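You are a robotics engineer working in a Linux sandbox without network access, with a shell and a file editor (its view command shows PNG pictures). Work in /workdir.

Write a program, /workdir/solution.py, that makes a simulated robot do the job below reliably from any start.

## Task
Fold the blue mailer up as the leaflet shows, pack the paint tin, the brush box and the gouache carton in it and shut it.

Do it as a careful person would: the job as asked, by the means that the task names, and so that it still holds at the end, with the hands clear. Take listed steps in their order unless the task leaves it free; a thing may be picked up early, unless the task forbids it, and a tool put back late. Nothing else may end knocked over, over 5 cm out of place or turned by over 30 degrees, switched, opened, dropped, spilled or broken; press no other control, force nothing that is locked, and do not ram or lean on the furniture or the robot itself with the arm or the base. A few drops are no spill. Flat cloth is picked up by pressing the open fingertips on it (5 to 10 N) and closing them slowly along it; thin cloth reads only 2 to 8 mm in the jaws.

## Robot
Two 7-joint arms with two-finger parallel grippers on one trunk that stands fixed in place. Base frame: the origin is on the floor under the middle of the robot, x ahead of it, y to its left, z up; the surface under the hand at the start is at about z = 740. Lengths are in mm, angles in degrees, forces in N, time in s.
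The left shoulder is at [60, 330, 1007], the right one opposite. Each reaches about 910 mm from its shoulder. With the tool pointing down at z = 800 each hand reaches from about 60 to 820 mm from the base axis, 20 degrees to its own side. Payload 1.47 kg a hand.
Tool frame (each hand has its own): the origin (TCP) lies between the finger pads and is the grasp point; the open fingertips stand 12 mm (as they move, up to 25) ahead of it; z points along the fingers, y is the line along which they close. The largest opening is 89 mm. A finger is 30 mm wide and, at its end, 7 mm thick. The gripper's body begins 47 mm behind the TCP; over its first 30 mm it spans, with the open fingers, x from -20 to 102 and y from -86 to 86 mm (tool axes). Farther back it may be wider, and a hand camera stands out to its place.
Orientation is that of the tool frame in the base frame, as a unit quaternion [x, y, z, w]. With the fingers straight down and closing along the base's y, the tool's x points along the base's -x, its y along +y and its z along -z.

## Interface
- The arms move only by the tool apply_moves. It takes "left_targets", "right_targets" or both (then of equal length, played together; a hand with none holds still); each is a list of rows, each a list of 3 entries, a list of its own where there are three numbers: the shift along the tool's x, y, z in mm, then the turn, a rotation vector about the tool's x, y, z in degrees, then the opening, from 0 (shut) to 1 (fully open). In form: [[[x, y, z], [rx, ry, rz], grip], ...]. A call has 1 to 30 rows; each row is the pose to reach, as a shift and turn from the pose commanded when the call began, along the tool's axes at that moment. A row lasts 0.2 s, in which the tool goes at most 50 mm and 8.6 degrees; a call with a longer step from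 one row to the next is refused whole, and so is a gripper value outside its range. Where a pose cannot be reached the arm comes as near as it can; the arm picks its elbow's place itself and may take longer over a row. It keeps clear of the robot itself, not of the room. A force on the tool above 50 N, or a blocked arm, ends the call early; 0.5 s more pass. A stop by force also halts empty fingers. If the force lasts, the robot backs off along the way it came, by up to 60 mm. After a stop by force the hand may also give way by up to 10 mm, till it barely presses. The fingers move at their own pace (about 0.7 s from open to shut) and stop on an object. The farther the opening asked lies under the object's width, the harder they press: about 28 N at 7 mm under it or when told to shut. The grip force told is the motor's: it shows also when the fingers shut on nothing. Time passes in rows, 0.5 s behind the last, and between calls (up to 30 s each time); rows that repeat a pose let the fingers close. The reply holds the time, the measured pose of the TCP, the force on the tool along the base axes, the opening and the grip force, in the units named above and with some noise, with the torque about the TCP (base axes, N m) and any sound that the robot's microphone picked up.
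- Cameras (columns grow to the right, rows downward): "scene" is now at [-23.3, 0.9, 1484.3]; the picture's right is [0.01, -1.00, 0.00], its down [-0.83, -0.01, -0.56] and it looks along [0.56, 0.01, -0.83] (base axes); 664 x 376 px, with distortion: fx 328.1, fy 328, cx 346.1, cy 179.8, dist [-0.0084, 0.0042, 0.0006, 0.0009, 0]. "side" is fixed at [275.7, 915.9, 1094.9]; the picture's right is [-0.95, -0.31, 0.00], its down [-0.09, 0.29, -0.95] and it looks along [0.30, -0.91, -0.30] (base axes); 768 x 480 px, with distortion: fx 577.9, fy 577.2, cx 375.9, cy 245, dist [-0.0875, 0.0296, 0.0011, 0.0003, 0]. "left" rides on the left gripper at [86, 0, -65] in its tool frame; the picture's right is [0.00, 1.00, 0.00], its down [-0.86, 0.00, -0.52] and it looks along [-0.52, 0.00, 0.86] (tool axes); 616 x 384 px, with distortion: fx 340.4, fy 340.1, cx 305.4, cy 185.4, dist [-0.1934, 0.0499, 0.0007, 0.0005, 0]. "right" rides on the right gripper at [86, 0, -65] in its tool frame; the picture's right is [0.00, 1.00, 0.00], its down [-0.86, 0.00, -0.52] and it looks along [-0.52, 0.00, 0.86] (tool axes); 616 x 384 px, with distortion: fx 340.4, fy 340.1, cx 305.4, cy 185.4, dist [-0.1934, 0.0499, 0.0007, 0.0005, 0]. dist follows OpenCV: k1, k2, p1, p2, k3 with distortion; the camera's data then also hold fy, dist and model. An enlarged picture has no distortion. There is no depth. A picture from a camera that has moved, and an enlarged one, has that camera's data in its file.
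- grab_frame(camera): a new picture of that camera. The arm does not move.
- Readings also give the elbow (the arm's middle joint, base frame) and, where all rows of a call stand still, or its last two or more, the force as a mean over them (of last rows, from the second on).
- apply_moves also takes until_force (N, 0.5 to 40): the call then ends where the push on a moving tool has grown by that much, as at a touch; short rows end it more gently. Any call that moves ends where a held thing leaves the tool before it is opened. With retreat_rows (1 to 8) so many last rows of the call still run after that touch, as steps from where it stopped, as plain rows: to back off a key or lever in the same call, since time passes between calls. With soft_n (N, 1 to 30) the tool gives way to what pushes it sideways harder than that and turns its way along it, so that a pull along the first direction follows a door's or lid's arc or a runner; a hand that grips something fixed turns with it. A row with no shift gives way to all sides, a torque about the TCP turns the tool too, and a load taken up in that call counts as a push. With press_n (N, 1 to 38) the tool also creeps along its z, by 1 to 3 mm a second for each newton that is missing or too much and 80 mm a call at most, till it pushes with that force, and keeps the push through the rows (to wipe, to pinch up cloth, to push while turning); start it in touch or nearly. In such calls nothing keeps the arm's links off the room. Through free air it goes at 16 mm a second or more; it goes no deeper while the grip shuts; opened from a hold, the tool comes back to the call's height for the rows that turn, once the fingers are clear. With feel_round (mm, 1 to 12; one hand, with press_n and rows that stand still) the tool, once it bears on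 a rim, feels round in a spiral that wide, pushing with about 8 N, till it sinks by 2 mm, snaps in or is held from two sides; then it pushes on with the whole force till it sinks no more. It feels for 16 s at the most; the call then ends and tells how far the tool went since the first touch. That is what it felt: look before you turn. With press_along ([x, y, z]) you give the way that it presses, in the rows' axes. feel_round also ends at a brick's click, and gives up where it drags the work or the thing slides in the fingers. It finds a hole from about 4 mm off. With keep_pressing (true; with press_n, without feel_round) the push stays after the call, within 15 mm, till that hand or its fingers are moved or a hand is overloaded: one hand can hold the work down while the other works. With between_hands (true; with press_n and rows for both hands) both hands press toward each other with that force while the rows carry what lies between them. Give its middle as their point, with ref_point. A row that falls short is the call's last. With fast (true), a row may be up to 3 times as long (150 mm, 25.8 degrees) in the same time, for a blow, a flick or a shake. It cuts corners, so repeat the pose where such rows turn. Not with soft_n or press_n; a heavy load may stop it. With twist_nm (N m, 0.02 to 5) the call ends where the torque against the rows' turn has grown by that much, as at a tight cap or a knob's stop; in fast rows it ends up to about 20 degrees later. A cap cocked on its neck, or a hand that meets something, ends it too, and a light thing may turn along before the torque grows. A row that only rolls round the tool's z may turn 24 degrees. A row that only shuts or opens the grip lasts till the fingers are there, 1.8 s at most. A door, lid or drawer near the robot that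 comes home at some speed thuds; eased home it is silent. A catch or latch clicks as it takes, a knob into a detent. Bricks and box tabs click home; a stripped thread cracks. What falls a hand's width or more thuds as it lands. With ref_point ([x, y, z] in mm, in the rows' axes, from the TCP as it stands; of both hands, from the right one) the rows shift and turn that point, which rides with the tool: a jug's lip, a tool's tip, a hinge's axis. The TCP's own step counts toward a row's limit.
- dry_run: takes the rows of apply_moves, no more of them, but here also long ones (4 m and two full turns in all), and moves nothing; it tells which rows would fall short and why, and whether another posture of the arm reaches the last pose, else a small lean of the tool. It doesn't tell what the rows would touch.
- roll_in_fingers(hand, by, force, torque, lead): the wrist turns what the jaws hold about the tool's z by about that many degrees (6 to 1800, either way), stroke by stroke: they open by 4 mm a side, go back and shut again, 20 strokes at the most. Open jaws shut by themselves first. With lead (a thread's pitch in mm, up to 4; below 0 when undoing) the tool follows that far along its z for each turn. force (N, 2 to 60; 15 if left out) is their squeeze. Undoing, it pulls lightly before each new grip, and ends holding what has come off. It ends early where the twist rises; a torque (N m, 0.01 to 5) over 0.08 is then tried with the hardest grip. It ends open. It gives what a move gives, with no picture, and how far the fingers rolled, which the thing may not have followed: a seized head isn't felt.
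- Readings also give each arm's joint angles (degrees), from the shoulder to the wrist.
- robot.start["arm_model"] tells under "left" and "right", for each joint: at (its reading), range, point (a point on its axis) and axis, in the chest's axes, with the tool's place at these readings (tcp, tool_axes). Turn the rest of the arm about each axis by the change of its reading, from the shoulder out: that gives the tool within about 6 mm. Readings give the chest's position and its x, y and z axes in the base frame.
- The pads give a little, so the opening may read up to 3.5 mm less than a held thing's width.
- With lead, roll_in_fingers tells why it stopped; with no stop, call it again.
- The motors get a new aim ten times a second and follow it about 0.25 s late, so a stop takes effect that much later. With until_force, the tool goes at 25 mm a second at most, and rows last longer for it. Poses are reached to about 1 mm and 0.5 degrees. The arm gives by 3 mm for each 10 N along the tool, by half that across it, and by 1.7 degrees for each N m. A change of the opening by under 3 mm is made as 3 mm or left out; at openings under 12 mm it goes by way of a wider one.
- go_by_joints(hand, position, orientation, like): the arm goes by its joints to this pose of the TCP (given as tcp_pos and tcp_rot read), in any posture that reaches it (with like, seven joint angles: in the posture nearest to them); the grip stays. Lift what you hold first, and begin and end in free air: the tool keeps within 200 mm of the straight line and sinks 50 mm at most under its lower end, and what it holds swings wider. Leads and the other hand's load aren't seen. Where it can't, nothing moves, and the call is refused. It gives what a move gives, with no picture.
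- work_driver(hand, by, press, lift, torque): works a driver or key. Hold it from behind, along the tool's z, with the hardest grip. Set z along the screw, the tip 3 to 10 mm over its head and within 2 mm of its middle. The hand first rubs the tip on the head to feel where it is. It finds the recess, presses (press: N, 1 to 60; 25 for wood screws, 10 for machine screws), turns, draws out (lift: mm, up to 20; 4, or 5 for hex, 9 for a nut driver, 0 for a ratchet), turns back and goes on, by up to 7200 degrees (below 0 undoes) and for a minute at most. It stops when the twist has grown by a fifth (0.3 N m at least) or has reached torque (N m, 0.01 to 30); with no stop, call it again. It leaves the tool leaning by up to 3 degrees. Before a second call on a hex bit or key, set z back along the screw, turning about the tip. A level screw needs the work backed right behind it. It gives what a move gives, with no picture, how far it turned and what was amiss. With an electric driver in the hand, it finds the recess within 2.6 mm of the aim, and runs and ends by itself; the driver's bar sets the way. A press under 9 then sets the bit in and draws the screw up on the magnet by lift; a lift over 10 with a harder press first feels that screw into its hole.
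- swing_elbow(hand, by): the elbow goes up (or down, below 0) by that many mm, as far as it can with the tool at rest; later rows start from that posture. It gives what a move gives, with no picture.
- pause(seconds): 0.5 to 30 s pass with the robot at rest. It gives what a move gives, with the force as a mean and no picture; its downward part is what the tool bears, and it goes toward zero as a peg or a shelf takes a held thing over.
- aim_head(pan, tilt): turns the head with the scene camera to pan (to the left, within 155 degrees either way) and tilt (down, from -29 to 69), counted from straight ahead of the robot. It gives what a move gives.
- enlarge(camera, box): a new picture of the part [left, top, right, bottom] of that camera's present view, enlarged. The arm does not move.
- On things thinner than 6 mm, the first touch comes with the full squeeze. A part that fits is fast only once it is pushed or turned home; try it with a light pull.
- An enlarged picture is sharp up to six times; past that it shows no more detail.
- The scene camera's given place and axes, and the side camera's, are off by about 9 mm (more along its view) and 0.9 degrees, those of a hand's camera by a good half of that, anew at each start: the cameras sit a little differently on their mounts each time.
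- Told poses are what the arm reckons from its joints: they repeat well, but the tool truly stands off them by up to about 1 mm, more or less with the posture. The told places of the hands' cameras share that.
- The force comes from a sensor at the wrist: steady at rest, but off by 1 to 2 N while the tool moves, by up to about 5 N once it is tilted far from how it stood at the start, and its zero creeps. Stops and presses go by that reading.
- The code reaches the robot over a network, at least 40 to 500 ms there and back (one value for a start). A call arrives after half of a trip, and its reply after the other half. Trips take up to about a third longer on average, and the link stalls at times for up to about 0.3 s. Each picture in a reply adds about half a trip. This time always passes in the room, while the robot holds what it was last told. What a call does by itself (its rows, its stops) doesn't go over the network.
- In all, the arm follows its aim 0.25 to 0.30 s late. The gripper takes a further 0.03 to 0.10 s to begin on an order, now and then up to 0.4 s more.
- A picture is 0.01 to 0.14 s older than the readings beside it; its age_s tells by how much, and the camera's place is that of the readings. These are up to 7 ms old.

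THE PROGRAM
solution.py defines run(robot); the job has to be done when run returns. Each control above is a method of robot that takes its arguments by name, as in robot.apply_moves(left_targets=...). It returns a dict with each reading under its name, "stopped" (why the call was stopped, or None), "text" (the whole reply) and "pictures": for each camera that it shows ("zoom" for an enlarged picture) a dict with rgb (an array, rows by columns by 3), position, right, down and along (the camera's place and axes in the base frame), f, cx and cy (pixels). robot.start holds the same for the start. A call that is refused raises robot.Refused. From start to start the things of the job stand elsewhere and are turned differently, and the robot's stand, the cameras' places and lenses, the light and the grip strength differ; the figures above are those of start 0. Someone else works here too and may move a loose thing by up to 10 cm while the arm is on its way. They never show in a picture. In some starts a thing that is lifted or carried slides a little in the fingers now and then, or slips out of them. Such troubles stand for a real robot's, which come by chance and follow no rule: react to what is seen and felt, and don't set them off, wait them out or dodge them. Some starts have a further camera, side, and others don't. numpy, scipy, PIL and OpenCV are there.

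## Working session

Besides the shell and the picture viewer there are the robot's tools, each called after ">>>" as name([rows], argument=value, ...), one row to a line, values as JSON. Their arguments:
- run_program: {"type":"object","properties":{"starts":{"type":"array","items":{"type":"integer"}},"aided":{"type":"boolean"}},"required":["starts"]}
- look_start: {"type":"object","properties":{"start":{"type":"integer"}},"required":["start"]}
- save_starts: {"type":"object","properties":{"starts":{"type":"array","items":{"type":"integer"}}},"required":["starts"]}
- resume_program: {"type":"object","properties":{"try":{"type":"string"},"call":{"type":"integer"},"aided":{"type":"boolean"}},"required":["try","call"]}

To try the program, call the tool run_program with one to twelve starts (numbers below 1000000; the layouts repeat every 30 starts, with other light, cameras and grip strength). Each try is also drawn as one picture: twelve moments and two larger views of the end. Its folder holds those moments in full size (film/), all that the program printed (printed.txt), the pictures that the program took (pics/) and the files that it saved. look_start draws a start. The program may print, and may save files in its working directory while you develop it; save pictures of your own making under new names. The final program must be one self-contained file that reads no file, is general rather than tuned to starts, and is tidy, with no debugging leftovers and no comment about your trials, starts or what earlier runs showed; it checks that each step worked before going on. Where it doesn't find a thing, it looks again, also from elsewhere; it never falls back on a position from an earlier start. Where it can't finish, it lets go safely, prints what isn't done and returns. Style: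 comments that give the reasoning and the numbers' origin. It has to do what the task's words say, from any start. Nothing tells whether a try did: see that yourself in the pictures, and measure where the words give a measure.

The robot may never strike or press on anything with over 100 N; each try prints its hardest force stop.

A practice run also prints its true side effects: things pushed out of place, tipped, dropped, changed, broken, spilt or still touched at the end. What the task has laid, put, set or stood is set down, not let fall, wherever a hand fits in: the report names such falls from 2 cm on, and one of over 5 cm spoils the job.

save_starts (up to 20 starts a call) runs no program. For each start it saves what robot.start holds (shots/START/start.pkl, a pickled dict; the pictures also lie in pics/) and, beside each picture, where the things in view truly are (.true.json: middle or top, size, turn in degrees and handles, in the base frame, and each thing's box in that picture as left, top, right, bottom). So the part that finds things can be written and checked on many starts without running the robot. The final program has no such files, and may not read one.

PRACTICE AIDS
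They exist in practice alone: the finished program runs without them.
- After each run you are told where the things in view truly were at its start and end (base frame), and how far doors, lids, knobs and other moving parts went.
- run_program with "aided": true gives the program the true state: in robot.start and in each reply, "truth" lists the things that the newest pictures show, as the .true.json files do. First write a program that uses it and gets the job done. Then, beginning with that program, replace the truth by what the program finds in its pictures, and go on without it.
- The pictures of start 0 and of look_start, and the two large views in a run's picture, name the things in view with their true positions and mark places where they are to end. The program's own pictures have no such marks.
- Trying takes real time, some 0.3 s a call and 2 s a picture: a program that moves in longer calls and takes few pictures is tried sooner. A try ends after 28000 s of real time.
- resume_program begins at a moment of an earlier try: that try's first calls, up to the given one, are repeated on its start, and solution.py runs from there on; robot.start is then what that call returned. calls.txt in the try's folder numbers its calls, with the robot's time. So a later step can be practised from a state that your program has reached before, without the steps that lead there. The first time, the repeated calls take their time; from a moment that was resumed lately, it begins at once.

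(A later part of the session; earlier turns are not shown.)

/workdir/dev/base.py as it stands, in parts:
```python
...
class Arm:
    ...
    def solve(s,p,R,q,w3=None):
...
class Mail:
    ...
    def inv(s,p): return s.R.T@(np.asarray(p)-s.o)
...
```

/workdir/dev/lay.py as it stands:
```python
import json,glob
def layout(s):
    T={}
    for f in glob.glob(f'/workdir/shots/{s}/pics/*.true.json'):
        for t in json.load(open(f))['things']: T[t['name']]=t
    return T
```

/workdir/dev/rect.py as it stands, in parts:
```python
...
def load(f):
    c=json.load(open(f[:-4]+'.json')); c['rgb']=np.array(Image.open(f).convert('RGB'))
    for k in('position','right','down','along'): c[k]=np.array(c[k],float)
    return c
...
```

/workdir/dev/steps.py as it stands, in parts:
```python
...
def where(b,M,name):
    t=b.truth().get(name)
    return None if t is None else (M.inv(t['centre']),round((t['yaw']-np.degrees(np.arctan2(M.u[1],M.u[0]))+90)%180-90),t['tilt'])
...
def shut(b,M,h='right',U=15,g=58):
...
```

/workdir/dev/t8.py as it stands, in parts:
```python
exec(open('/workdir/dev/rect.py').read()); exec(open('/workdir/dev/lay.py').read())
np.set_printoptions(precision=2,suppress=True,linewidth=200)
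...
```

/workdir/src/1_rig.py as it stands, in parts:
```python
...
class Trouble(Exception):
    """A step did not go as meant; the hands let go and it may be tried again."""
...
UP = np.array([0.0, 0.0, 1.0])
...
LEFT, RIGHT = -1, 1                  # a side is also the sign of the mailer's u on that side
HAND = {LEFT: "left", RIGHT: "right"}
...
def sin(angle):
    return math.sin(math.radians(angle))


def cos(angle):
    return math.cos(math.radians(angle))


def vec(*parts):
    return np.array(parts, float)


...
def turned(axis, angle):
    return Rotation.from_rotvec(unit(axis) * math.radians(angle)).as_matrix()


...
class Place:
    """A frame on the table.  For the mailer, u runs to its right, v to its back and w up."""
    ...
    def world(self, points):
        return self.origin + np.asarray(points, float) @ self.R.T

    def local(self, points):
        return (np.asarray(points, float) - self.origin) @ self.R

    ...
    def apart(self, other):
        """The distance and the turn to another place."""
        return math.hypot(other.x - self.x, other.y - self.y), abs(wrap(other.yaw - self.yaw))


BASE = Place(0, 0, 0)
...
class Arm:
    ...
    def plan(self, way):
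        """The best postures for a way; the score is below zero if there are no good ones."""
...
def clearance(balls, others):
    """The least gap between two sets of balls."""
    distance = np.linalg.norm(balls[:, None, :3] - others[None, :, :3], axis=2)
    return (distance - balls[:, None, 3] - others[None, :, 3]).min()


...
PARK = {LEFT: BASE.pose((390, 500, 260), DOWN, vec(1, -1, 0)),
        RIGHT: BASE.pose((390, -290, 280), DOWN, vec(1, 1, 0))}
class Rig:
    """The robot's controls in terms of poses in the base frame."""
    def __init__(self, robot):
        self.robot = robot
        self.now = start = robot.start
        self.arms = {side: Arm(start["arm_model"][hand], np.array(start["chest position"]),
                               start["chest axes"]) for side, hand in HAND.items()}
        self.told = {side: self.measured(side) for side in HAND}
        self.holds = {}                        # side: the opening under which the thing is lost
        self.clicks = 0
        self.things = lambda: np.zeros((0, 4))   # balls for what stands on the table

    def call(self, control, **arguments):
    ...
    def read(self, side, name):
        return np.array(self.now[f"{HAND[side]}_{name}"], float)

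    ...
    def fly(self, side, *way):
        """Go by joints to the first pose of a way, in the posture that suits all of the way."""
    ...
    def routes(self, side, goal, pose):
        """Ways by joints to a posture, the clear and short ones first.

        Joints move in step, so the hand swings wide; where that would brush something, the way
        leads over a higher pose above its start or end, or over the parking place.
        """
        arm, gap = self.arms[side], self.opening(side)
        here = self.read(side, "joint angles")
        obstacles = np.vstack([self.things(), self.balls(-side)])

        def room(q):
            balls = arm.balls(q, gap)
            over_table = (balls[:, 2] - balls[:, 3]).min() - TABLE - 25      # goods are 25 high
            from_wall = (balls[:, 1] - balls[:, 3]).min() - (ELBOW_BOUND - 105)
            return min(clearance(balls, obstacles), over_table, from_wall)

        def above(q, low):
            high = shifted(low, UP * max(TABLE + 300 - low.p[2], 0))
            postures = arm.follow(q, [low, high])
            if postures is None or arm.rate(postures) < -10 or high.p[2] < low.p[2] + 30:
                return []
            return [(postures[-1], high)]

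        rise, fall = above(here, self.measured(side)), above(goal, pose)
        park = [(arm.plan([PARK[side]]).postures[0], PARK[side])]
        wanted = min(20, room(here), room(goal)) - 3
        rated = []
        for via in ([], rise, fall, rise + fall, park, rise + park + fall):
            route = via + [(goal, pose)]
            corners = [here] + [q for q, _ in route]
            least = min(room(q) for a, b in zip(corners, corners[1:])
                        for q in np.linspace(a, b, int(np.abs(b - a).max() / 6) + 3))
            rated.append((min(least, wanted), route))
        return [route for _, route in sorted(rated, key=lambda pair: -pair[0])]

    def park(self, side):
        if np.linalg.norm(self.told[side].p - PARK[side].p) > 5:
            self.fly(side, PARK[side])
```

View /workdir/view/m.png

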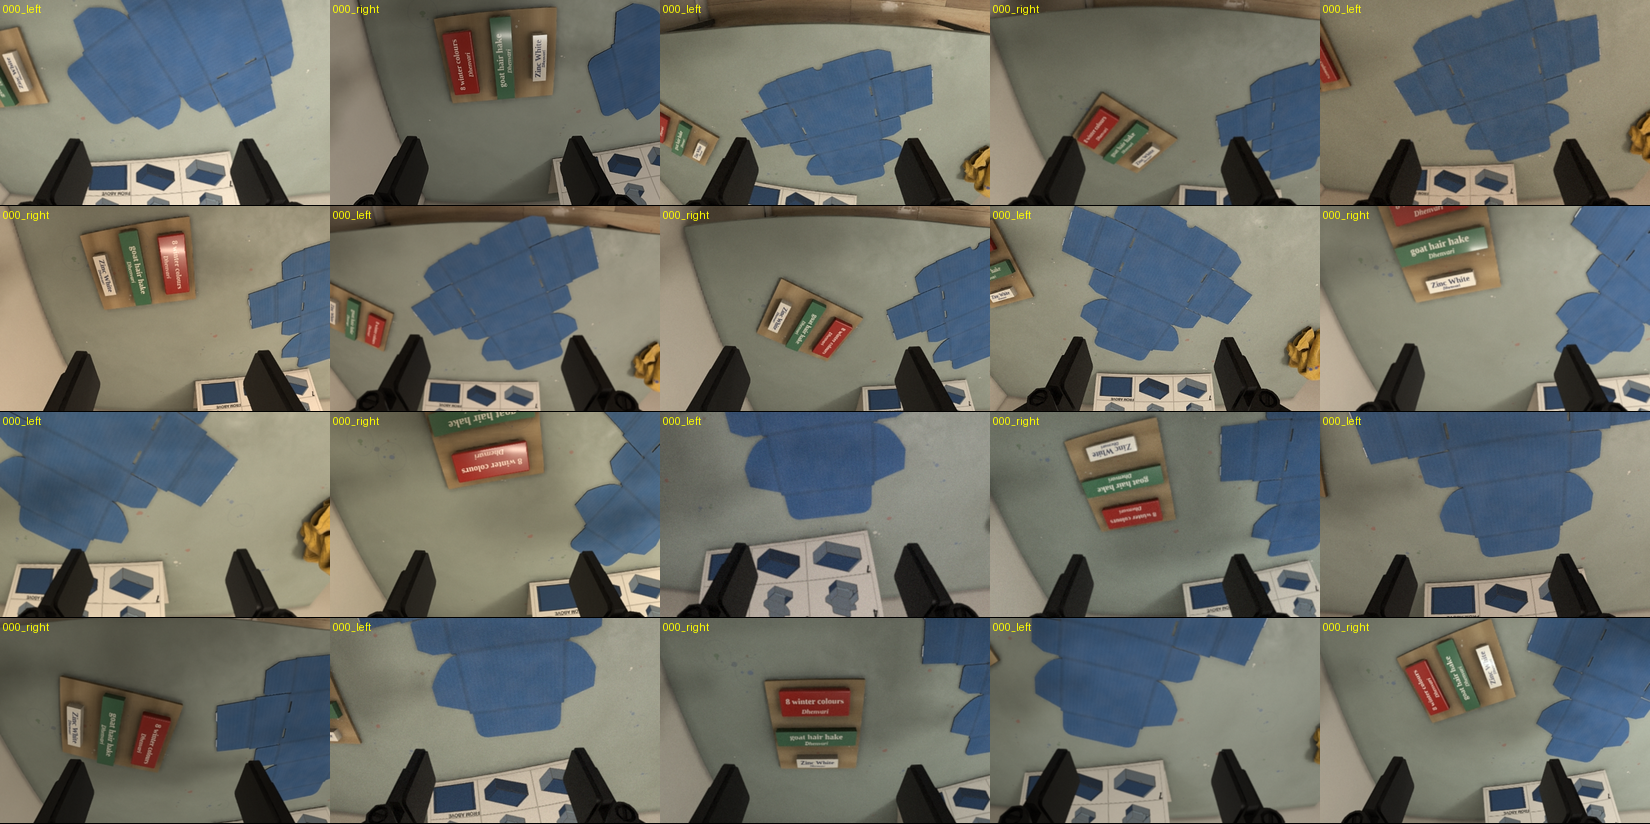

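```bash
cd /workdir/src; cat > 2_bodies.py <<'E'


# -------------------------------------------------------------------- the mailer and the goods
# All sizes were measured on rectified pictures of the flat die-cut and of the goods.

CARD = 3.0
MID = CARD / 2           # the creases lie in the middle of the card
HALF_U, HALF_V = 102.5, 61.5     # from the middle of the base to its creases
WALL = 68.5              # the height of the front and back walls
EAR_U = 99.3             # the ears' creases
LID = 117.0              # the lid's depth
WING_U = 91.7            # the creases of the lid's wings
RIM = 72.5               # the top of a locked side wall


def die_cut():
    """name: (parent, a point of its crease, the way out from the crease, its flat outline)."""
    def whole(half):
        return half + [(-u, v) for u, v in half[::-1]]

    cut = {
        "base": (None, None, None, whole([(102.5, -61.5), (102.5, 61.5)])),
        "front": ("base", (0, -HALF_V), (0, -1),
                  whole([(0.1, -119), (8, -122.3), (11, -130), (100, -130), (100, -61.5)])),
        "back": ("base", (0, HALF_V), (0, 1), whole([(100, 61.5), (100, 130)])),
        "lid": ("back", (0, HALF_V + WALL), (0, 1), whole([(92.3, 130), (92.3, 247)])),
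        "flap": ("lid", (0, HALF_V + WALL + LID), (0, 1),
                 whole([(86.5, 247), (86.5, 291), (81.5, 303.5), (69, 309)]))}
    ear = [(99.3, 64.3), (153, 64.8), (156.2, 68), (156.2, 112.7), (131.7, 125.6), (99.3, 127.7)]
    wing = [(91.7, 132), (99.5, 133), (109.5, 137), (123.5, 147), (133.5, 158), (150.5, 183),
            (150.5, 220.4), (91.7, 241)]
    for side, hand in HAND.items():
        for name, parent, u, outline in (
                ("front ear", "front", EAR_U, [(u, -v) for u, v in ear]),
                ("back ear", "back", EAR_U, ear),
                ("wing", "lid", WING_U, wing),
                ("outer wall", "base", HALF_U, [(102.5, -62.3), (172, -62.3), (172, 62.3), (102.5, 62.3)]),
                ("wall top", f"{hand} outer wall", 172, [(172, -58.8), (178.7, -58.5), (178.7, 58.5), (172, 58.8)]),
                ("inner wall", f"{hand} wall top", 178.7, [(178.7, -58.5), (244.5, -55), (244.5, 55), (178.7, 58.5)])):
            cut[f"{hand} {name}"] = (parent, (side * u, 0), (side, 0), [(side * u, v) for u, v in outline])
    return cut


def ring(corners, spacing):
    """Points round an outline, anticlockwise and at most that far apart."""
    corners = np.array(corners, float)
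    if cv2.contourArea(corners.astype(np.float32), oriented=True) < 0:
        corners = corners[::-1]
    return np.vstack([np.linspace(a, b, math.ceil(np.linalg.norm(b - a) / spacing), endpoint=False)
                      for a, b in zip(corners, np.roll(corners, -1, axis=0))])


def at_height(points, w):
    return np.column_stack([points, np.full(len(points), w)])


class Body:
    """Something to be found in pictures: a colour, and faces that depend on named values."""

    def __init__(self, **values):
        self.values = values

    def __getitem__(self, name):
        return self.values[name]

    def but(self, changes):
        """A copy with some values changed."""
        copy = object.__new__(type(self))
        copy.__dict__ = {**self.__dict__, "values": {**self.values, **changes}}
        return copy

    @property
    def place(self):
        return Place(self["x"], self["y"], self["yaw"])

    def at(self, place):
        return self.but(dict(x=place.x, y=place.y, yaw=place.yaw))


class Mailer(Body):
    """Stiff panels joined by creases.  A panel's value is its fold, toward the inside."""

    colour = "blue"
    CUT = die_cut()
    RINGS = {name: ring(panel[3], 9) for name, panel in CUT.items()}

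    def __init__(self, x, y, yaw):
        super().__init__(x=x, y=y, yaw=yaw, **{name: 0.0 for name in self.CUT if name != "base"})

    def panels(self):
        """name: (R, t) that carry the flat panel to where it is."""
        place = self.place
        found = {"base": (place.R, place.origin)}
        for name, (parent, point, out, _) in self.CUT.items():
            if parent:
                R, t = found[parent]
                fold, crease = turned(vec(out[1], -out[0], 0), self[name]), vec(*point, MID)
                found[name] = (R @ fold, t + R @ (crease - fold @ crease))
        return found

    def faces(self):
        """Both faces of each panel, anticlockwise as seen from outside; the cut edges are brown."""
        return [face @ R.T + t for name, (R, t) in self.panels().items()
                for face in (at_height(self.RINGS[name], CARD), at_height(self.RINGS[name][::-1], 0))]

    def outline(self):
        return np.vstack([face[::2] for face in self.faces()[::2]])

    def balls(self):
        middles = [face.mean(axis=0) for face in self.faces()[::2]]
        return at_height(np.vstack([self.outline(), middles]), 5)

    @property
    def slope(self):
        """The lid's direction: 0 is straight back, 90 upright and 180 shut."""
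        return self["back"] + self["lid"]


class Good(Body):
    """A flat block; z is the height of its middle and pitch tips its length."""

    def __init__(self, name, colour, length, width, height):
        super().__init__(x=0.0, y=0.0, yaw=0.0, z=TABLE + height / 2, pitch=0.0)
        self.name, self.colour = name, colour
        self.length, self.width, self.height = length, width, height
        self.shape = []
        half = vec(length, width, height) / 2
        for axis in (2, 0, 1):
            i, j = (axis + 1) % 3, (axis + 2) % 3
            flat = ring([(-half[i], -half[j]), (half[i], -half[j]), (half[i], half[j]), (-half[i], half[j])], 5)
            for sign in (1, -1):
                self.shape.append(np.roll(at_height(flat[::sign], sign * half[axis]), i, axis=1))
        if colour == "white":            # its shaded sides are no brighter than the table
            self.shape = self.shape[:1]

    @property
    def middle(self):
        return vec(self["x"], self["y"], self["z"])

    def faces(self):
        R = turned(UP, self["yaw"]) @ turned(vec(0, 1, 0), self["pitch"])
        return [face @ R.T + self.middle for face in self.shape]
E
cat > 3_sight.py <<'E'


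# ------------------------------------------------------------------------------------- sight

def tint(rgb, colour):
    """How much of a colour there is: as an amount that mixes linearly at edges, and as a share.

    rgb is relative to the table's colour, which takes out the light and the camera's cast.  The
    share does not depend on shade; it is about 1 on the thing and about 0 elsewhere.
    """
    r, g, b = cv2.split(rgb)
    level = (r + g + b) / 3 + 0.03
    if colour == "white":
        # Paper is a sixth brighter than the table and lacks its green.
        amount = np.minimum(np.minimum(r, g), b)
        return amount, amount + np.clip(4 * ((r + b) / 2 - g) / level, 0, 0.25)
    amount, none, full = {"blue": (b - r, 0.1, 0.55), "red": (r - g, 0.25, 0.8),
                          "green": (g - (r + b) / 2, 0.04, 0.22)}[colour]
    return amount, np.clip((amount / level - none) / (full - none), 0, 1)


def sample(image, pixels, outside=0):
    pixels = pixels.astype(np.float32)
    return cv2.remap(image, pixels[..., 0], pixels[..., 1], cv2.INTER_LINEAR,
                     borderMode=cv2.BORDER_CONSTANT, borderValue=outside)


def table_grid(x, y, cell, z=TABLE):
    """A level grid of points over these ranges; rows run along x."""
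    xs, ys = np.meshgrid(np.arange(*x, cell), np.arange(*y, cell), indexing="ij")
    return np.dstack([xs, ys, np.full(xs.shape, z)])


class View:
    """A picture with its camera, and with what the robot itself hides in it marked."""

    def __init__(self, camera, picture, mount, robot_balls):
        self.camera = camera
        self.raw = picture["rgb"].astype(np.float32)
        self.told = (np.array(picture["position"], float),
                     np.column_stack([picture["right"], picture["down"], picture["along"]]))
        self.focal = vec(picture["f"], picture.get("fy", picture["f"]))
        self.centre = vec(picture["cx"], picture["cy"])
        self.lens = np.array(picture.get("dist", np.zeros(5)), float)
        self.remount(mount)
        self.open = np.ones(self.raw.shape[:2], np.float32)
        for ball in robot_balls:
            offset = ball[:3] - self.position
            depth = offset @ self.axes[:, 2]
            if depth > 1.5 * ball[3]:
                radius = self.focal[0] * (ball[3] + 4) * np.linalg.norm(offset) / depth ** 2
                cv2.circle(self.open, tuple(int(c) for c in self.project(ball[:3])), int(radius), 0, -1)
        self.open[:3] = self.open[-3:] = self.open[:, :3] = self.open[:, -3:] = 0
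        self.balance(vec(1, 1, 1))

    def remount(self, mount):
        """Correct the told camera by a shift and a turn along its own axes."""
        position, axes = self.told
        self.position = position + axes @ mount[:3]
        self.axes = axes @ Rotation.from_rotvec(np.radians(mount[3:])).as_matrix()

    def balance(self, table_colour):
        self.rgb = cv2.GaussianBlur(self.raw, (0, 0), 0.7) / table_colour.astype(np.float32)
        self.tints = {}

    def table_colour(self):
        """The commonest hue on the table top is the table's own."""
        pixels = self.project(table_grid((400, 850), (-450, 550), 6))
        smooth = cv2.GaussianBlur(self.raw, (0, 0), 1.5)
        colours = sample(smooth, pixels)[sample(self.open, pixels) > 0.99] + 1
        r, g, b = np.log(colours).T
        hue = np.column_stack([(b - r) / 3, g - (r + b) / 2])
        # Whatever the cast, the blue card and the goods are far more colourful than the table.
        pale = (np.abs(hue[:, 0] + 0.05) < 0.13) & (np.abs(hue[:, 1] - 0.05) < 0.08)
        middle = np.median(hue[pale], axis=0)
        for reach in (0.06, 0.04, 0.03):
            near = np.linalg.norm(hue - middle, axis=1) < reach
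            middle = hue[near].mean(axis=0)
        return np.median(colours[near], axis=0)

    def tint(self, colour):
        if colour not in self.tints:
            self.tints[colour] = tint(self.rgb, colour)
        return self.tints[colour]

    def depth(self, points):
        return np.maximum((points - self.position) @ self.axes[:, 2], 20)

    def project(self, points):
        xy = ((points - self.position) @ self.axes[:, :2]) / self.depth(points)[..., None]
        xy = np.clip(xy, -2.5, 2.5)
        x, y = xy[..., 0], xy[..., 1]
        k1, k2, p1, p2, k3 = self.lens
        r2 = x * x + y * y
        radial = 1 + r2 * (k1 + r2 * (k2 + r2 * k3))
        bent = np.stack([x * radial + 2 * p1 * x * y + p2 * (r2 + 2 * x * x),
                         y * radial + 2 * p2 * x * y + p1 * (r2 + 2 * y * y)], axis=-1)
        return self.centre + self.focal * bent

    def shown(self, faces):
        """The indices of the faces turned to the camera."""
        found = []
        for i, face in enumerate(faces):
            n = len(face) // 3
            if np.cross(face[n] - face[0], face[2 * n] - face[0]) @ (self.position - face[0]) > 0:
                found.append(i)
        return found

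    def silhouette(self, faces):
        mask = np.zeros(self.open.shape, np.uint8)
        for i in self.shown(faces):
            cv2.fillPoly(mask, [np.round(self.project(faces[i]) * 8).astype(np.int32)], 1, shift=3)
        return mask

    def rim(self, faces):
        """The pieces of the faces' outlines that bound the silhouette and are in plain view.

        Returns the indices of each piece's two ends among all points, and its outward normal.
        """
        firsts = np.cumsum([0] + [len(face) for face in faces])
        pairs = [np.column_stack([index, np.roll(index, -1)]) for index in
                 (np.arange(firsts[i], firsts[i + 1]) for i in self.shown(faces))]
        pairs = np.vstack(pairs + [np.zeros((0, 2), int)])
        ends = self.project(np.vstack(faces))[pairs]
        middle, along = ends.mean(axis=1), ends[:, 1] - ends[:, 0]
        length = np.linalg.norm(along, axis=1)
        normal = along[:, ::-1] * (-1, 1) / np.maximum(length, 1e-6)[:, None]
        if not len(pairs):
            return pairs, normal
        mask = self.silhouette(faces).astype(np.float32)
        probe = middle[:, None] + normal[:, None] * vec(-3, 2, 4, 7)[:, None]
        inside = sample(mask, probe)
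        keep = ((length > 1.5) & (inside[:, 0] > 0.5) & (inside[:, 1:].max(axis=1) < 0.5)
                & (sample(self.open, probe).min(axis=1) > 0.99))
        return pairs[keep], normal[keep]

    def edges(self, colour, pixels, normals, reach):
        """How far along each normal the colour ends, in pixels; NaN where it does not."""
        amount, share = self.tint(colour)
        offsets = np.arange(-reach - 3, reach + 3.1, 0.5)
        line = pixels[:, None] + normals[:, None] * offsets[:, None]
        aside = 1.5 * normals[:, None, ::-1] * (-1, 1)
        amount, share = (sum(sample(image, line + k * aside) for k in (-1, 0, 1)) / 3
                         for image in (amount, share))
        fall = amount[:, 4:-8] - amount[:, 8:-4]
        sound = ((share[:, :-12] - share[:, 12:] > (0.1 if colour == "white" else 0.4))
                 & (sample(self.open, line)[:, 6:-6] > 0.99))
        offsets = offsets[6:-6]
        best = np.argmax(fall * sound * np.exp(-(offsets / reach) ** 2 / 2), axis=1)
        rows = np.arange(len(best))[:, None]
        near = np.clip(best[:, None] + np.arange(-3, 4), 0, len(offsets) - 1)
        weight = np.maximum(fall[rows, near] - fall[rows, best[:, None]] / 2, 0) + 1e-9
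        found = (weight * offsets[near]).sum(axis=1) / weight.sum(axis=1)
        return np.where(sound[rows[:, 0], best] & (fall[rows[:, 0], best] > 0.02), found, np.nan)


Fit = namedtuple("Fit", "body support doubt")

MOUNT_SPREAD = vec(8, 8, 8, 0.8, 0.8, 0.8)      # how far a camera may sit off its told place


def fit(body, views, spread, mounts=None, reaches=(12, 8, 5, 3, 2.5, 2.5)):
    """Move a body's outline onto the edges of its colour, by robust least squares.

    spread gives the values that may change, each with how far it is likely to be off.  With
    mounts, those cameras' corrections are fitted too, in place.  reaches are the mm within which
    edges are sought, round by round.  The result tells the share of the outline that lies on an
    edge, and how uncertain each value is.
    """
    names, cameras = list(spread), list(mounts or ())
    scale = np.concatenate([[spread[name] for name in names]] + [MOUNT_SPREAD for _ in cameras])
    expected = np.concatenate([[body[name] for name in names]] + [np.zeros(6) for _ in cameras])
    values = np.concatenate([expected[:len(names)]] + [mounts[camera] for camera in cameras])

    def pixels(values):
        faces = body.but(dict(zip(names, values))).faces()
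        points = np.vstack(faces)
        for view in views:
            if view.camera in cameras:
                view.remount(values[len(names) + 6 * cameras.index(view.camera):][:6])
        return faces, points, [view.project(points) for view in views]

    for reach in reaches:
        nudged = [pixels(values + 0.01 * row)[2] for row in np.eye(len(values))]
        faces, points, now = pixels(values)
        slopes, misses = [np.zeros((0, len(values)))], [np.zeros(0)]
        for k, view in enumerate(views):
            pairs, normals = view.rim(faces)
            if len(pairs):
                middle = now[k][pairs].mean(axis=1)
                size = view.depth(points[pairs[:, 0]]) / view.focal[0]          # mm per pixel
                found = view.edges(body.colour, middle, normals, max(3, round(reach / np.median(size))))
                moves = [((other[k][pairs].mean(axis=1) - middle) * normals).sum(axis=1) for other in nudged]
                misses.append(found * size)
                slopes.append(np.array(moves).T * size[:, None] / 0.01)
        slopes, misses = np.vstack(slopes), np.concatenate(misses)
        seen = ~np.isnan(misses)
        A, b, step = slopes[seen], misses[seen], np.zeros(len(values))
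        for _ in range(4):
            # Neighbouring pieces share their errors, so each counts as good to 2 mm only.
            weight = (1 + ((b - A @ step) / (reach / 3)) ** 2) ** -2 / 2 ** 2
            normal = A.T @ (A * weight[:, None]) + np.diag(scale ** -2.0)
            step = np.linalg.solve(normal, A.T @ (weight * b) + (expected - values) / scale ** 2)
        values = values + step
    pixels(values)
    for i, camera in enumerate(cameras):
        mounts[camera] = values[len(names) + 6 * i:][:6]
    support = (np.abs(b - A @ step) < 1.8).sum() / max(len(misses), 20)
    doubt = dict(zip(names, np.sqrt(np.diag(np.linalg.inv(normal)))))
    return Fit(body.but(dict(zip(names, values))), support, doubt)


def search(body, view, x, y, turns, allowed=None):
    """The place within these ranges, at one of these yaws, where the body's colour matches best.

    Picture and silhouette are both laid flat on the table, where a shift of the body is nearly a
    shift of its silhouette.  Returns the body there, and its contrast with the band round it.
    """
    small = isinstance(body, Good)
    cell, half = (2, 100) if small else (4, 480)
    z = body["z"] + body.height / 2 if small else TABLE
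    pixels = view.project(table_grid((x[0] - half, x[1] + half), (y[0] - half, y[1] + half), cell, z))
    known = sample(view.open, pixels)
    share = sample(view.tint(body.colour)[1], pixels) * known
    stencil = view.project(table_grid((body["x"] - half, body["x"] + half),
                                      (body["y"] - half, body["y"] + half), cell, z))
    best = (-1, body)
    for yaw in turns:
        inner = sample(view.silhouette(body.but(dict(yaw=yaw)).faces()).astype(np.float32), stencil)
        band = cv2.dilate(inner, np.ones((9, 9))) - inner
        means = []
        for mask in (inner, band):
            count = cv2.matchTemplate(known, mask, cv2.TM_CCORR)
            means.append(cv2.matchTemplate(share, mask, cv2.TM_CCORR) / np.maximum(count, 1))
            means.append(count / max(mask.sum(), 1))
        # What is mostly hidden must not win on the strength of a small part.
        score = (means[0] - means[2]) * np.minimum(1, 1.5 * np.minimum(means[1], means[3]))
        centres = table_grid((x[0], x[1] + 2 * cell), (y[0], y[1] + 2 * cell), cell)
        if allowed:
            score = score * allowed(centres[:score.shape[0], :score.shape[1]])
        i, j = np.unravel_index(np.argmax(score), score.shape)
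        if score[i, j] > best[0]:
            best = (score[i, j], body.but(dict(x=centres[i, j, 0], y=centres[i, j, 1], yaw=float(yaw))))
    return best[1], best[0]
E
cd /workdir; cat > dev/lib.py <<'E'
import glob,json,pickle,time,sys
for _f in sorted(glob.glob('/workdir/src/[0-9]_*.py')): exec(compile(open(_f).read(),_f,'exec'))
from PIL import Image
np.set_printoptions(precision=1,suppress=True,linewidth=200)
exec(open('/workdir/dev/lay.py').read())
class StartOnly:
    Refused=type('Refused',(Exception,),{})
    def __init__(s,n): s.start=pickle.load(open(f'/workdir/shots/{n}/start.pkl','rb'))
def overlay(view,body,scale=1,all_=False):
    im=np.clip(view.raw*(140/np.median(view.raw))**0.7,0,255).astype(np.uint8); im[view.open<0.5]=im[view.open<0.5]*0.75
    im=cv2.resize(im,None,fx=scale,fy=scale,interpolation=cv2.INTER_CUBIC)
    F=body.faces(); pairs,n=view.rim(F); P=view.project(np.vstack(F))
    px=lambda p:tuple(int(c*16) for c in (p+0.5)*scale-0.5)
    if all_:
        for i in view.shown(F): cv2.polylines(im,[np.array([px(p) for p in view.project(F[i])],np.int32)],True,(255,160,0),1,cv2.LINE_AA,4)
    if len(pairs):
        m=P[pairs].mean(1); d=view.edges(body.colour,m,n,4)
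        for a,e in zip(m,d): cv2.circle(im,px(a),18,(255,0,0) if np.isnan(e) else (255,255,0) if abs(e)>1.5 else (0,255,0),-1,cv2.LINE_AA,4)
    return im
def sheet(ims,cols,w,out='/workdir/view/m.png',labels=None):
    h=int(w*0.6); W=np.zeros((h*((len(ims)+cols-1)//cols),w*cols,3),np.uint8)
    for i,im in enumerate(ims):
        s=min(w/im.shape[1],h/im.shape[0]); im=cv2.resize(im,(int(im.shape[1]*s),int(im.shape[0]*s)),interpolation=cv2.INTER_AREA)
        if labels: cv2.putText(im,str(labels[i]),(3,13),0,0.45,(255,255,0),1,cv2.LINE_AA)
        W[h*(i//cols):,w*(i%cols):][:im.shape[0],:im.shape[1]]=im
    Image.fromarray(W).save(out)
E
cat > dev/t9.py <<'E'
exec(open('/workdir/dev/lib.py').read())
ims=[]
for s in range(30):
    t0=time.time(); r=StartOnly(s); rig=Rig(r); balls=np.vstack([rig.balls(k) for k in HAND]); m=layout(s)['blue mailer']
    mounts={c:np.zeros(6) for c in ('scene','left','right')}
    V=[View(c,r.start['pictures'][c],mounts[c],balls) for c in mounts]
    for v in V: v.balance(v.table_colour())
    b,sc=search(Mailer(500,150,-90),V[0],(250,750),(-150,450),range(-180,180,10)); t1=time.time()
    f=fit(b,V[:1],dict(x=20,y=20,yaw=10),reaches=(20,12,8,5))
    f=fit(f.body,V,dict(x=20,y=20,yaw=10),mounts,reaches=(20,15,12,8,5,3,2.5,2.5)); b=f.body
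    print(s,f'{sc:.2f} sup {f.support:.2f}',np.array([b['x']-m['centre'][0],b['y']-m['centre'][1],b['yaw']-m['yaw']]),np.array(list(f.doubt.values())),f'{t1-t0:.1f} {time.time()-t1:.1f}s')
    if s in (1,12,14): ims+=[overlay(v,b) for v in V]
sheet(ims,3,600)
E
python3 dev/t9.py
```

```text
0 0.92 sup 0.97 [ 1.5  2.7 -0.1] [6.4 6.7 0.6] 0.6 0.2s
1 0.92 sup 1.00 [-2.9  1.  -0.1] [5.8 6.  0.5] 0.6 0.2s
2 0.61 sup 1.00 [0.3 1.9 0.3] [5.  5.2 0.5] 0.5 0.2s
3 0.86 sup 0.97 [-21.5  -1.4   0.3] [ 8.  10.2  0.8] 0.5 0.2s
4 0.86 sup 0.99 [-1.1 -3.1 -0.1] [5.  5.5 0.5] 0.5 0.2s
5 0.85 sup 0.98 [-2.8 -0.9  0.3] [5.1 5.7 0.5] 0.6 0.2s
6 0.88 sup 0.97 [ 9.   0.3 -0.1] [5.6 6.5 0.6] 0.6 0.2s
7 0.91 sup 0.98 [-3.2  0.9  0.2] [5.  5.3 0.5] 0.6 0.3s
8 0.87 sup 1.00 [-4.1 -6.2  0.3] [4.9 5.2 0.5] 0.6 0.2s
9 0.76 sup 0.99 [-7.2 -2.6 -0. ] [5.  5.5 0.5] 0.6 0.2s
10 0.85 sup 0.99 [-0.8  5.4  0.2] [5.1 5.5 0.5] 0.6 0.3s
11 0.77 sup 0.99 [-9.6 -2.8  0.1] [5.  5.1 0.5] 0.6 0.2s
12 0.86 sup 0.96 [ 2.5  2.5 -0.3] [5.  5.1 0.5] 0.6 0.3s
13 0.91 sup 1.00 [-11.3   3.5   0.8] [5.1 5.5 0.5] 0.6 0.3s
14 0.10 sup 0.32 [221.   10.  193.4] [12.6 13.8  1.2] 0.7 0.3s
15 0.89 sup 1.00 [ 0.7 -3.1  0.2] [5.  5.1 0.5] 0.6 0.3s
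16 0.93 sup 1.00 [ 2.6 -2.2 -0.8] [4.9 4.9 0.4] 0.6 0.3s
17 0.65 sup 0.99 [-1.4  0.5 -0.2] [4.9 5.  0.4] 0.6 0.2s
18 0.80 sup 1.00 [-3.3 -1.3  0.2] [4.9 5.1 0.4] 0.6 0.2s
19 0.72 sup 0.98 [-3.8 -8.7 -0.3] [5.7 6.7 0.6] 0.6 0.2s
20 0.90 sup 0.99 [ 0.8  3.7 -0. ] [5.  4.9 0.4] 0.6 0.2s
21 0.91 sup 0.99 [-2.9 -3.9 -0.6] [4.9 5.1 0.5] 0.5 0.2s
22 0.84 sup 0.96 [ 0.3 -2.8  0.1] [5.  5.3 0.5] 0.6 0.2s
23 0.75 sup 1.00 [ 4.3 -0.6 -0.2] [5.  5.  0.4] 0.5 0.2s
24 0.61 sup 0.98 [-6.4 -6.5 -0.1] [5.1 5.3 0.5] 0.5 0.2s
25 0.69 sup 0.98 [-9.4 -6.1 -0.3] [6.1 6.5 0.6] 0.6 0.2s
26 0.83 sup 0.99 [-5.9 -4.1 -0.6] [6.2 6.1 0.6] 0.5 0.2s
27 0.89 sup 1.00 [ 6.2 -1.5  0.4] [4.9 5.3 0.5] 0.5 0.2s
28 0.81 sup 0.99 [ 2.5 -4.2 -0.7] [4.8 4.9 0.4] 0.5 0.2s
29 0.77 sup 1.00 [-3.8  2.8  0.1] [5.7 6.3 0.5] 0.5 0.2s
numpy/_core/fromnumeric.py:3860: RuntimeWarning: Mean of empty slice.
  return _methods._mean(a, axis=axis, dtype=dtype,
numpy/_core/_methods.py:136: RuntimeWarning: invalid value encountered in divide
  ret = um.true_divide(
/workdir/src/3_sight.py:78: RuntimeWarning: Mean of empty slice.
  middle = hue[near].mean(axis=0)
```

View /workdir/view/m.png

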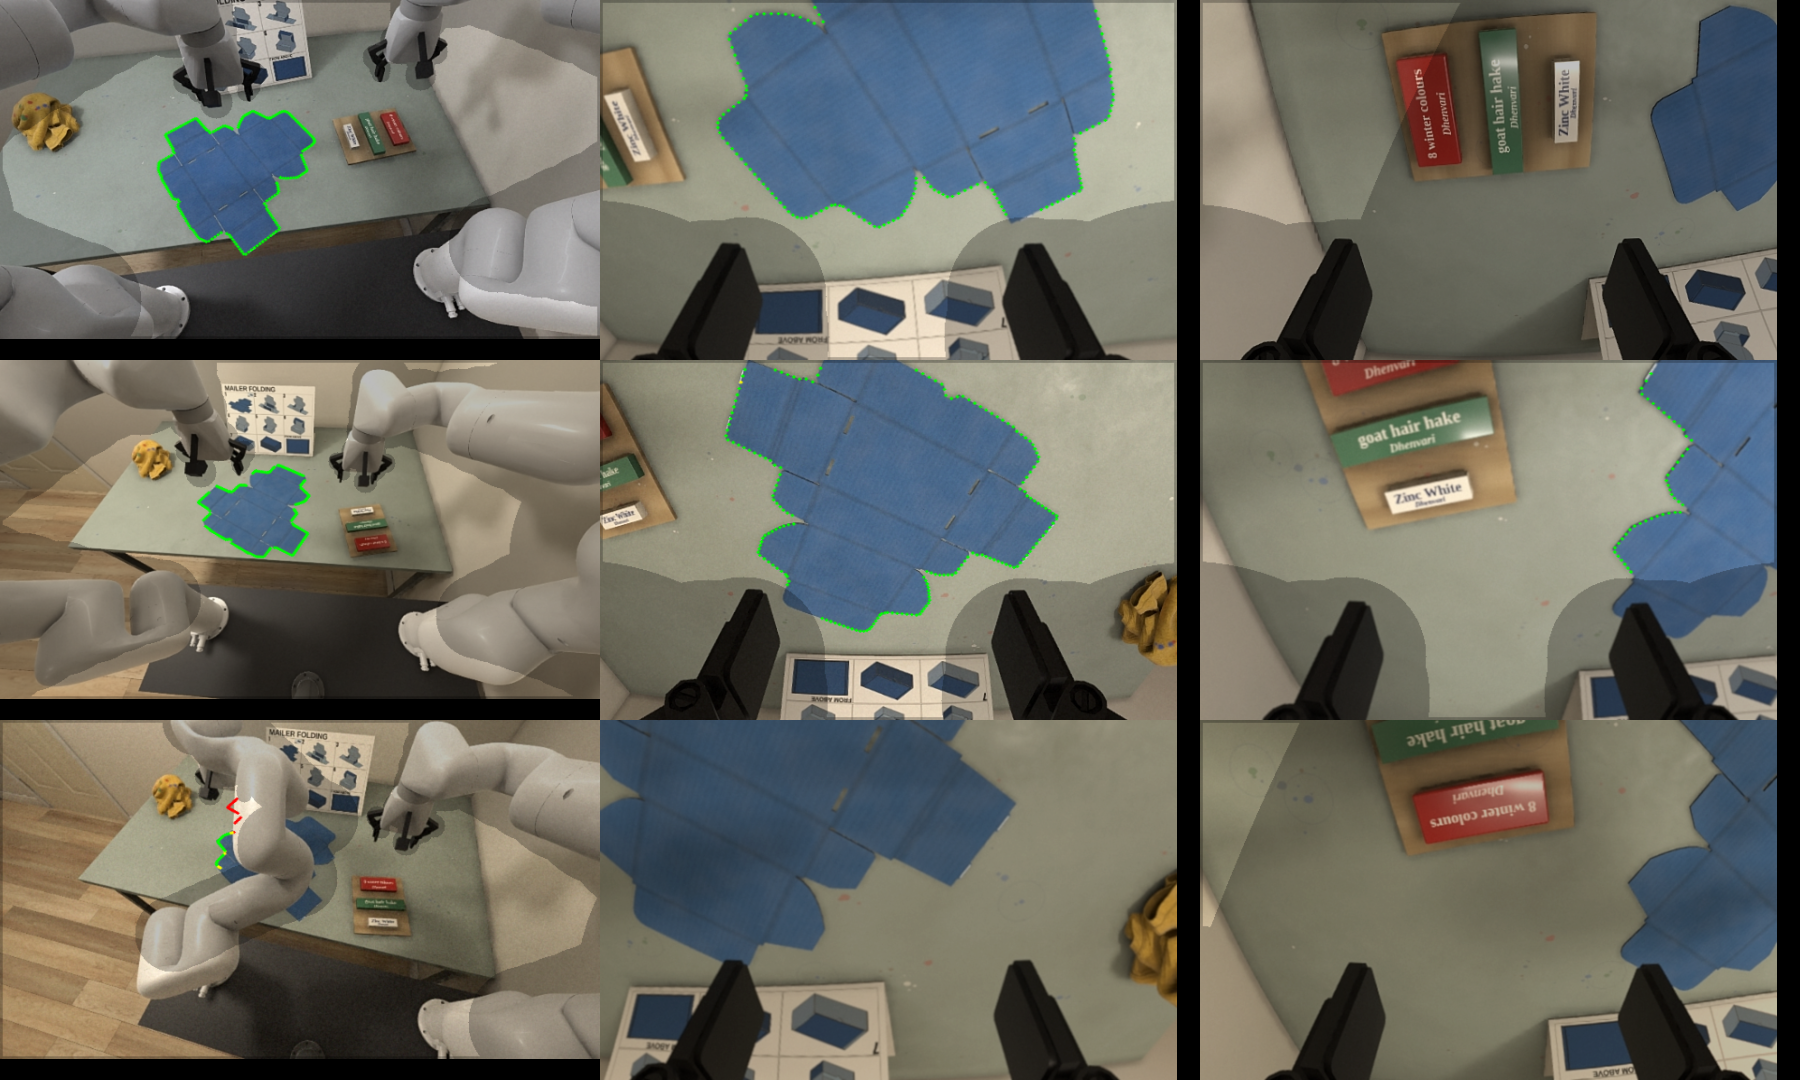

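```bash
cd /workdir/src; python3 - <<'E'
s=open('3_sight.py').read()
a=s.index('        self.open = np.ones(self.raw'); b=s.index('    def remount(')
s=s[:a]+'''        self.open = self.unhidden(robot_balls)
        self.balance(vec(1, 1, 1))

    def unhidden(self, balls):
        """1 where the line of sight passes all these balls by 3 mm, tried at every fourth pixel."""
        rows, columns = self.raw.shape[:2]
        pixels = np.dstack(np.meshgrid(np.arange(1.5, columns, 4), np.arange(1.5, rows, 4)))
        flat = cv2.undistortPoints(((pixels - self.centre) / self.focal).reshape(-1, 1, 2), np.eye(3), self.lens)
        rays = at_height(flat[:, 0], 1) @ self.axes.T
        rays /= np.linalg.norm(rays, axis=1)[:, None]
        offsets = balls[:, :3] - self.position
        tangent = (offsets ** 2).sum(axis=1) - (balls[:, 3] + 3) ** 2
        apart = tangent > 25 ** 2                     # leaves out the camera's own bracket
        hidden = (rays @ offsets[apart].T > np.sqrt(tangent[apart])).any(axis=1)
        shown = cv2.resize(1 - hidden.reshape(pixels.shape[:2]).astype(np.float32), (columns, rows))
        shown[:3] = shown[-3:] = shown[:, :3] = shown[:, -3:] = 0
        return shown

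'''+s[b:]
s+='''

class Room:
    """The table top from the head camera: where it ends, and what else stands on it."""

    CELL, X, Y = 5, (100, 1300), (-800, 1000)

    def __init__(self, view, box):
        self.grid = table_grid(self.X, self.Y, self.CELL)
        pixels = view.project(self.grid)
        r, g, b = cv2.split(np.log(sample(cv2.GaussianBlur(view.rgb, (0, 0), 1.2), pixels) + 0.01))
        shown = sample(view.open, pixels) > 0.99
        # Shadows shift the table's hue between blue and red, but leave its green.
        bare = shown & (np.abs(b - r) < 0.25) & (np.abs(g - (r + b) / 2 - 0.01) < 0.037)
        bare = cv2.morphologyEx(bare.astype(np.uint8), cv2.MORPH_OPEN, np.ones((5, 5)))
        card = sample(view.silhouette(box.faces()).astype(np.float32), pixels) > 0
        card = cv2.dilate(card.astype(np.uint8), np.ones((5, 5)))
        _, labels, sizes, _ = cv2.connectedComponentsWithStats(bare | card)
        top = bare * (labels == 1 + np.argmax(sizes[1:, cv2.CC_STAT_AREA]))
        table = cv2.fillConvexPoly(np.zeros_like(top), cv2.convexHull(cv2.findNonZero(top)), 1)
        self.inside = self.CELL * (cv2.distanceTransform(table, cv2.DIST_L2, 5)
                                   - cv2.distanceTransform(1 - table, cv2.DIST_L2, 5))
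        taken = shown & (self.inside > 20) & (bare == 0) & (card == 0)
        self.taken = cv2.morphologyEx(taken.astype(np.uint8), cv2.MORPH_OPEN, np.ones((7, 7)))
        self.free = self.CELL * (cv2.distanceTransform(1 - self.taken, cv2.DIST_L2, 5)
                                 - cv2.distanceTransform(self.taken, cv2.DIST_L2, 5))

    def lookup(self, image, points):
        cells = np.round((points[..., :2] - (self.X[0], self.Y[0])) / self.CELL).astype(int)
        cells = np.clip(cells, 0, np.array(image.shape) - 1)
        return image[cells[..., 0], cells[..., 1]]

    def balls(self):
        """One picture tells no heights: what hides the table's far edge is taken to be tall."""
        count, labels = cv2.connectedComponents(self.taken)
        balls = [np.zeros((0, 4))]
        for label in range(1, count):
            cells = labels == label
            tall = (cells & (self.inside < 30) & (self.grid[..., 0] > 800)).sum() > 40
            for w in range(0, 421 if tall else 61, 60):
                balls.append(at_height(self.grid[::8, ::8][cells[::8, ::8]] + UP * w, 30))
        return np.vstack(balls)


def viewpoint(target, azimuth, lean, distance):
    """The hand that shows its camera a target, from that side and leaning away by so much.

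    The camera sits at (86, 0, -65) in the tool and looks 31 degrees inward.  The fingers fill the
    foot of its picture, so the target is put 12 degrees above the middle.
    """
    out = vec(cos(azimuth), sin(azimuth), 0)
    camera = target + distance * (out * sin(19 + lean) + UP * cos(19 + lean))
    return BASE.pose(BASE.local(camera), -out * sin(lean) - UP * cos(lean), out, None, (86, 0, -65))


class Eyes:
    """Takes pictures, with each camera's mounting error and colour cast taken out."""

    def __init__(self, rig):
        self.rig = rig
        self.mounts = {camera: np.zeros(6) for camera in ("scene", "left", "right")}
        self.colours = {}
        self.head = None                  # the head camera's whole view, to aim enlargements by

    def view(self, camera, picture):
        view = View(camera, picture, self.mounts[camera],
                    np.vstack([self.rig.balls(side) for side in HAND]))
        if camera not in self.colours:
            self.colours[camera] = view.table_colour()
        view.balance(self.colours[camera])
        return view

    def grab(self, camera):
        view = self.view(camera, self.rig.call("grab_frame", camera=camera)["pictures"][camera])
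        if camera == "scene":
            self.head = view
        return view

    def close_up(self, points, margin=45):
        """The head camera's view of these points, enlarged."""
        self.head.remount(self.mounts["scene"])
        pixels = self.head.project(points)
        size = vec(*self.head.raw.shape[1::-1])
        low, high = pixels.min(axis=0), pixels.max(axis=0)
        margin *= self.head.focal[0] / self.head.depth(points).mean()
        half = size * np.clip(((high - low + 2 * margin) / size).max(), 0.2, 0.99) / 2
        middle = np.clip((low + high) / 2, half, size - half)
        box = [int(c) for c in (*(middle - half), *(middle + half))]
        return self.view("scene", self.rig.call("enlarge", camera="scene", box=box)["pictures"]["zoom"])
'''
open('3_sight.py','w').write(s)
s=open('1_rig.py').read()
s=s.replace('''        self.things = lambda: np.zeros((0, 4))   # balls for what stands on the table
''','''        self.things = list                     # gives a set of balls for each thing to keep off
''')
s=s.replace('obstacles = np.vstack([self.things(), self.balls(-side)])','obstacles = [balls for balls in self.things() + [self.balls(-side)] if len(balls)]')
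s=s.replace('return min(clearance(balls, obstacles), over_table, from_wall)','return [over_table, from_wall] + [clearance(balls, thing) for thing in obstacles]')
s=s.replace('wanted = min(20, room(here), room(goal)) - 3','wanted = np.minimum(np.minimum(room(here), room(goal)), 20) - 3')
s=s.replace('''            least = min(room(q) for a, b in zip(corners, corners[1:])
                        for q in np.linspace(a, b, int(np.abs(b - a).max() / 6) + 3))
            rated.append((min(least, wanted), route))
''','''            spare = min((room(q) - wanted).min() for a, b in zip(corners, corners[1:])
                        for q in np.linspace(a, b, int(np.abs(b - a).max() / 6) + 3))
            rated.append((min(spare, 0), route))
''')
open('1_rig.py','w').write(s)
E
cat > 4_job.py <<'E'


# ----------------------------------------------------------------------------------- the job

PLACE_SPREAD = dict(x=15, y=15, yaw=6)


class Job:
    """The steps, each of which begins from whatever the pictures show and checks its own work."""

    def __init__(self, robot):
        self.rig = Rig(robot)
        self.eyes = Eyes(self.rig)
        self.box = self.room = None
        self.holder = None               # the side of the hand that holds the front wall

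    # ------------------------------------------------------------------------------- looking

    def survey(self):
        """Find the flat mailer and use it, a large target of known size, to true up the cameras."""
        rig, eyes = self.rig, self.eyes
        rig.call("aim_head", pan=3, tilt=54)
        for side in (RIGHT, LEFT):
            rig.park(side)
        eyes.mounts = {camera: np.zeros(6) for camera in eyes.mounts}
        scene = eyes.grab("scene")
        box, contrast = search(Mailer(500, 150, -90), scene, (250, 750), (-200, 550), range(-180, 180, 10))
        if contrast < 0.4:
            raise Trouble("the mailer is not to be seen")
        self.box = fit(box, [scene], PLACE_SPREAD, reaches=(20, 12, 8, 5)).body
        self.room = Room(scene, self.box)
        rig.things = lambda: [self.box.balls(), self.room.balls()]
        views = [eyes.close_up(self.box.outline())]
        # A camera's offset shows when its hand turns, and its skew when the hand shifts or leans.
        middle = self.box.place.world((0, 40, 0))
        for side, looks in ((LEFT, ((95, 15, 400, 60), (10, 0, 350, 0), (-85, -5, 370, -60))),
                            (RIGHT, ((-75, 25, 430, -40), (-15, 0, 350, -130)))):
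            for azimuth, lean, distance, aside in looks:
                pose = viewpoint(middle + (0, aside, 0), azimuth, lean, distance)
                if rig.arms[side].plan([pose]).score > 0:
                    rig.fly(side, pose)
                    rig.call("pause", seconds=0.5)
                    views.append(eyes.grab(HAND[side]))
            rig.park(side)
        found = fit(self.box, views, dict(x=30, y=30, yaw=5), eyes.mounts,
                    reaches=(25, 20, 12, 8, 5, 3, 2.5, 2.5))
        self.debug = views, found
        if found.support < 0.85 or max(found.doubt["x"], found.doubt["y"]) > 2:
            raise Trouble("the cameras disagree about the mailer")
        self.box = found.body
        self.room = Room(eyes.grab("scene"), self.box)
E
cd /workdir; cat > dev/hook.py <<'E'


# ---- dev hook
import pickle as _pk, base64 as _b64, zlib as _zl
np.set_printoptions(precision=1, suppress=True, linewidth=200)
TRUTH={}
class Proxy:
    def __init__(s,r): s._r=r; s.start=r.start; s.Refused=r.Refused; s.note(r.start); s.pics=[]
    def note(s,o):
        for t in o.get('truth',[]): TRUTH[t['name'].replace('blue mailer ','')]=dict(t,at=o['time_s'])
    def __getattr__(s,n):
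        f=getattr(s._r,n)
        def g(**k):
            o=f(**k); s.note(o)
            if o.get('stopped') and 'as much as' not in o['stopped']: print('   STOP',o['time_s'],o['stopped'][:110])
            for l in o['text'].splitlines():
                if l.startswith('heard') or 'out of reach' in l or ('hardest press' in l and l!=s.__dict__.get('hp')): print('   NOTE',o['time_s'],l[:170])
                if 'hardest press' in l: s.hp=l
            return o
        return g
def save(name,obj): open(name,'wb').write(_zl.compress(_pk.dumps(obj)))
def pack_view(v):
    return dict(camera=v.camera,raw=v.raw.astype(np.uint8),told=v.told,focal=v.focal,centre=v.centre,lens=v.lens,open=(v.open*255).astype(np.uint8))
E
cat > dev/x1.py <<'E'
def run(robot):
    r=Proxy(robot); job=Job(r)
    try: job.survey()
    except Trouble as t: print('TROUBLE',t)
    V,f=job.debug; m=TRUTH['blue mailer']; b=f.body
    print(len(V),f'sup {f.support:.2f} err',vec(b['x']-m['centre'][0],b['y']-m['centre'][1],b['yaw']-m['yaw']),np.round(list(f.doubt.values()),2).tolist(),job.rig.now['time_s'])
    save('survey.pkl',dict(views=[pack_view(v) for v in V+[job.eyes.head]],mounts=job.eyes.mounts,colours=job.eyes.colours,box=b.values,truth=TRUTH,start={k:v for k,v in r.start.items() if k!='pictures'}))
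E
cat > dev/mk.sh <<'E'
#!/bin/bash
cd /workdir; if [ $# -gt 0 ]; then cat src/[0-9]_*.py dev/hook.py "$@" > solution.py; else cat src/[0-9]_*.py > solution.py; fi; python3 -m py_compile solution.py
E
dev/mk.sh dev/x1.py
cat > dev/t10.py <<'E'
exec(open('/workdir/dev/lib.py').read())
for s in range(30):
    r=StartOnly(s); rig=Rig(r); o=''
    for side in (RIGHT,LEFT):
        arm=rig.arms[side]; t0=time.time(); pl=arm.plan([PARK[side]]); R=rig.routes(side,pl.postures[0],PARK[side]); here=rig.read(side,'joint angles')
        C=[here]+[q for q,_ in R[0]]; B=np.array([arm.balls(q,88) for a,b in zip(C,C[1:]) for q in np.linspace(a,b,30)])
        ext=lambda B:np.array([(B[...,0]+B[...,3]).max(),(B[...,1]-B[...,3]).min(),(B[...,2]-B[...,3]).min()]).astype(int)
        o+=f' | {HAND[side]} n{len(R[0])} {ext(B[0])} {ext(B)} dq{np.abs(here-pl.postures[0]).max():.0f} {time.time()-t0:.1f}s'
        r.start[HAND[side]+'_joint angles']=pl.postures[0]
    print(s,o)
print(pl)
E
python3 dev/t10.py
```

```text
0  | right n1 [ 467 -506  944] [ 484 -506  944] dq115 0.1s | left n1 [494  83 944] [530  83 944] dq81 0.0sTraceback (most recent call last):
  File "/workdir/dev/t10.py", line 6, in <module>
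    C=[here]+[q for q,_ in R[0]]; B=np.array([arm.balls(q,88) for a,b in zip(C,C[1:]) for q in np.linspace(a,b,30)])
                                    ~~~~~~~~^^^^^^^^^^^^^^^^^^^^^^^^^^^^^^^^^^^^^^^^^^^^^^^^^^^^^^^^^^^^^^^^^^^^^^^^
ValueError: setting an array element with a sequence. The requested array has an inhomogeneous shape after 1 dimensions. The detected shape was (30,) + inhomogeneous part.
```

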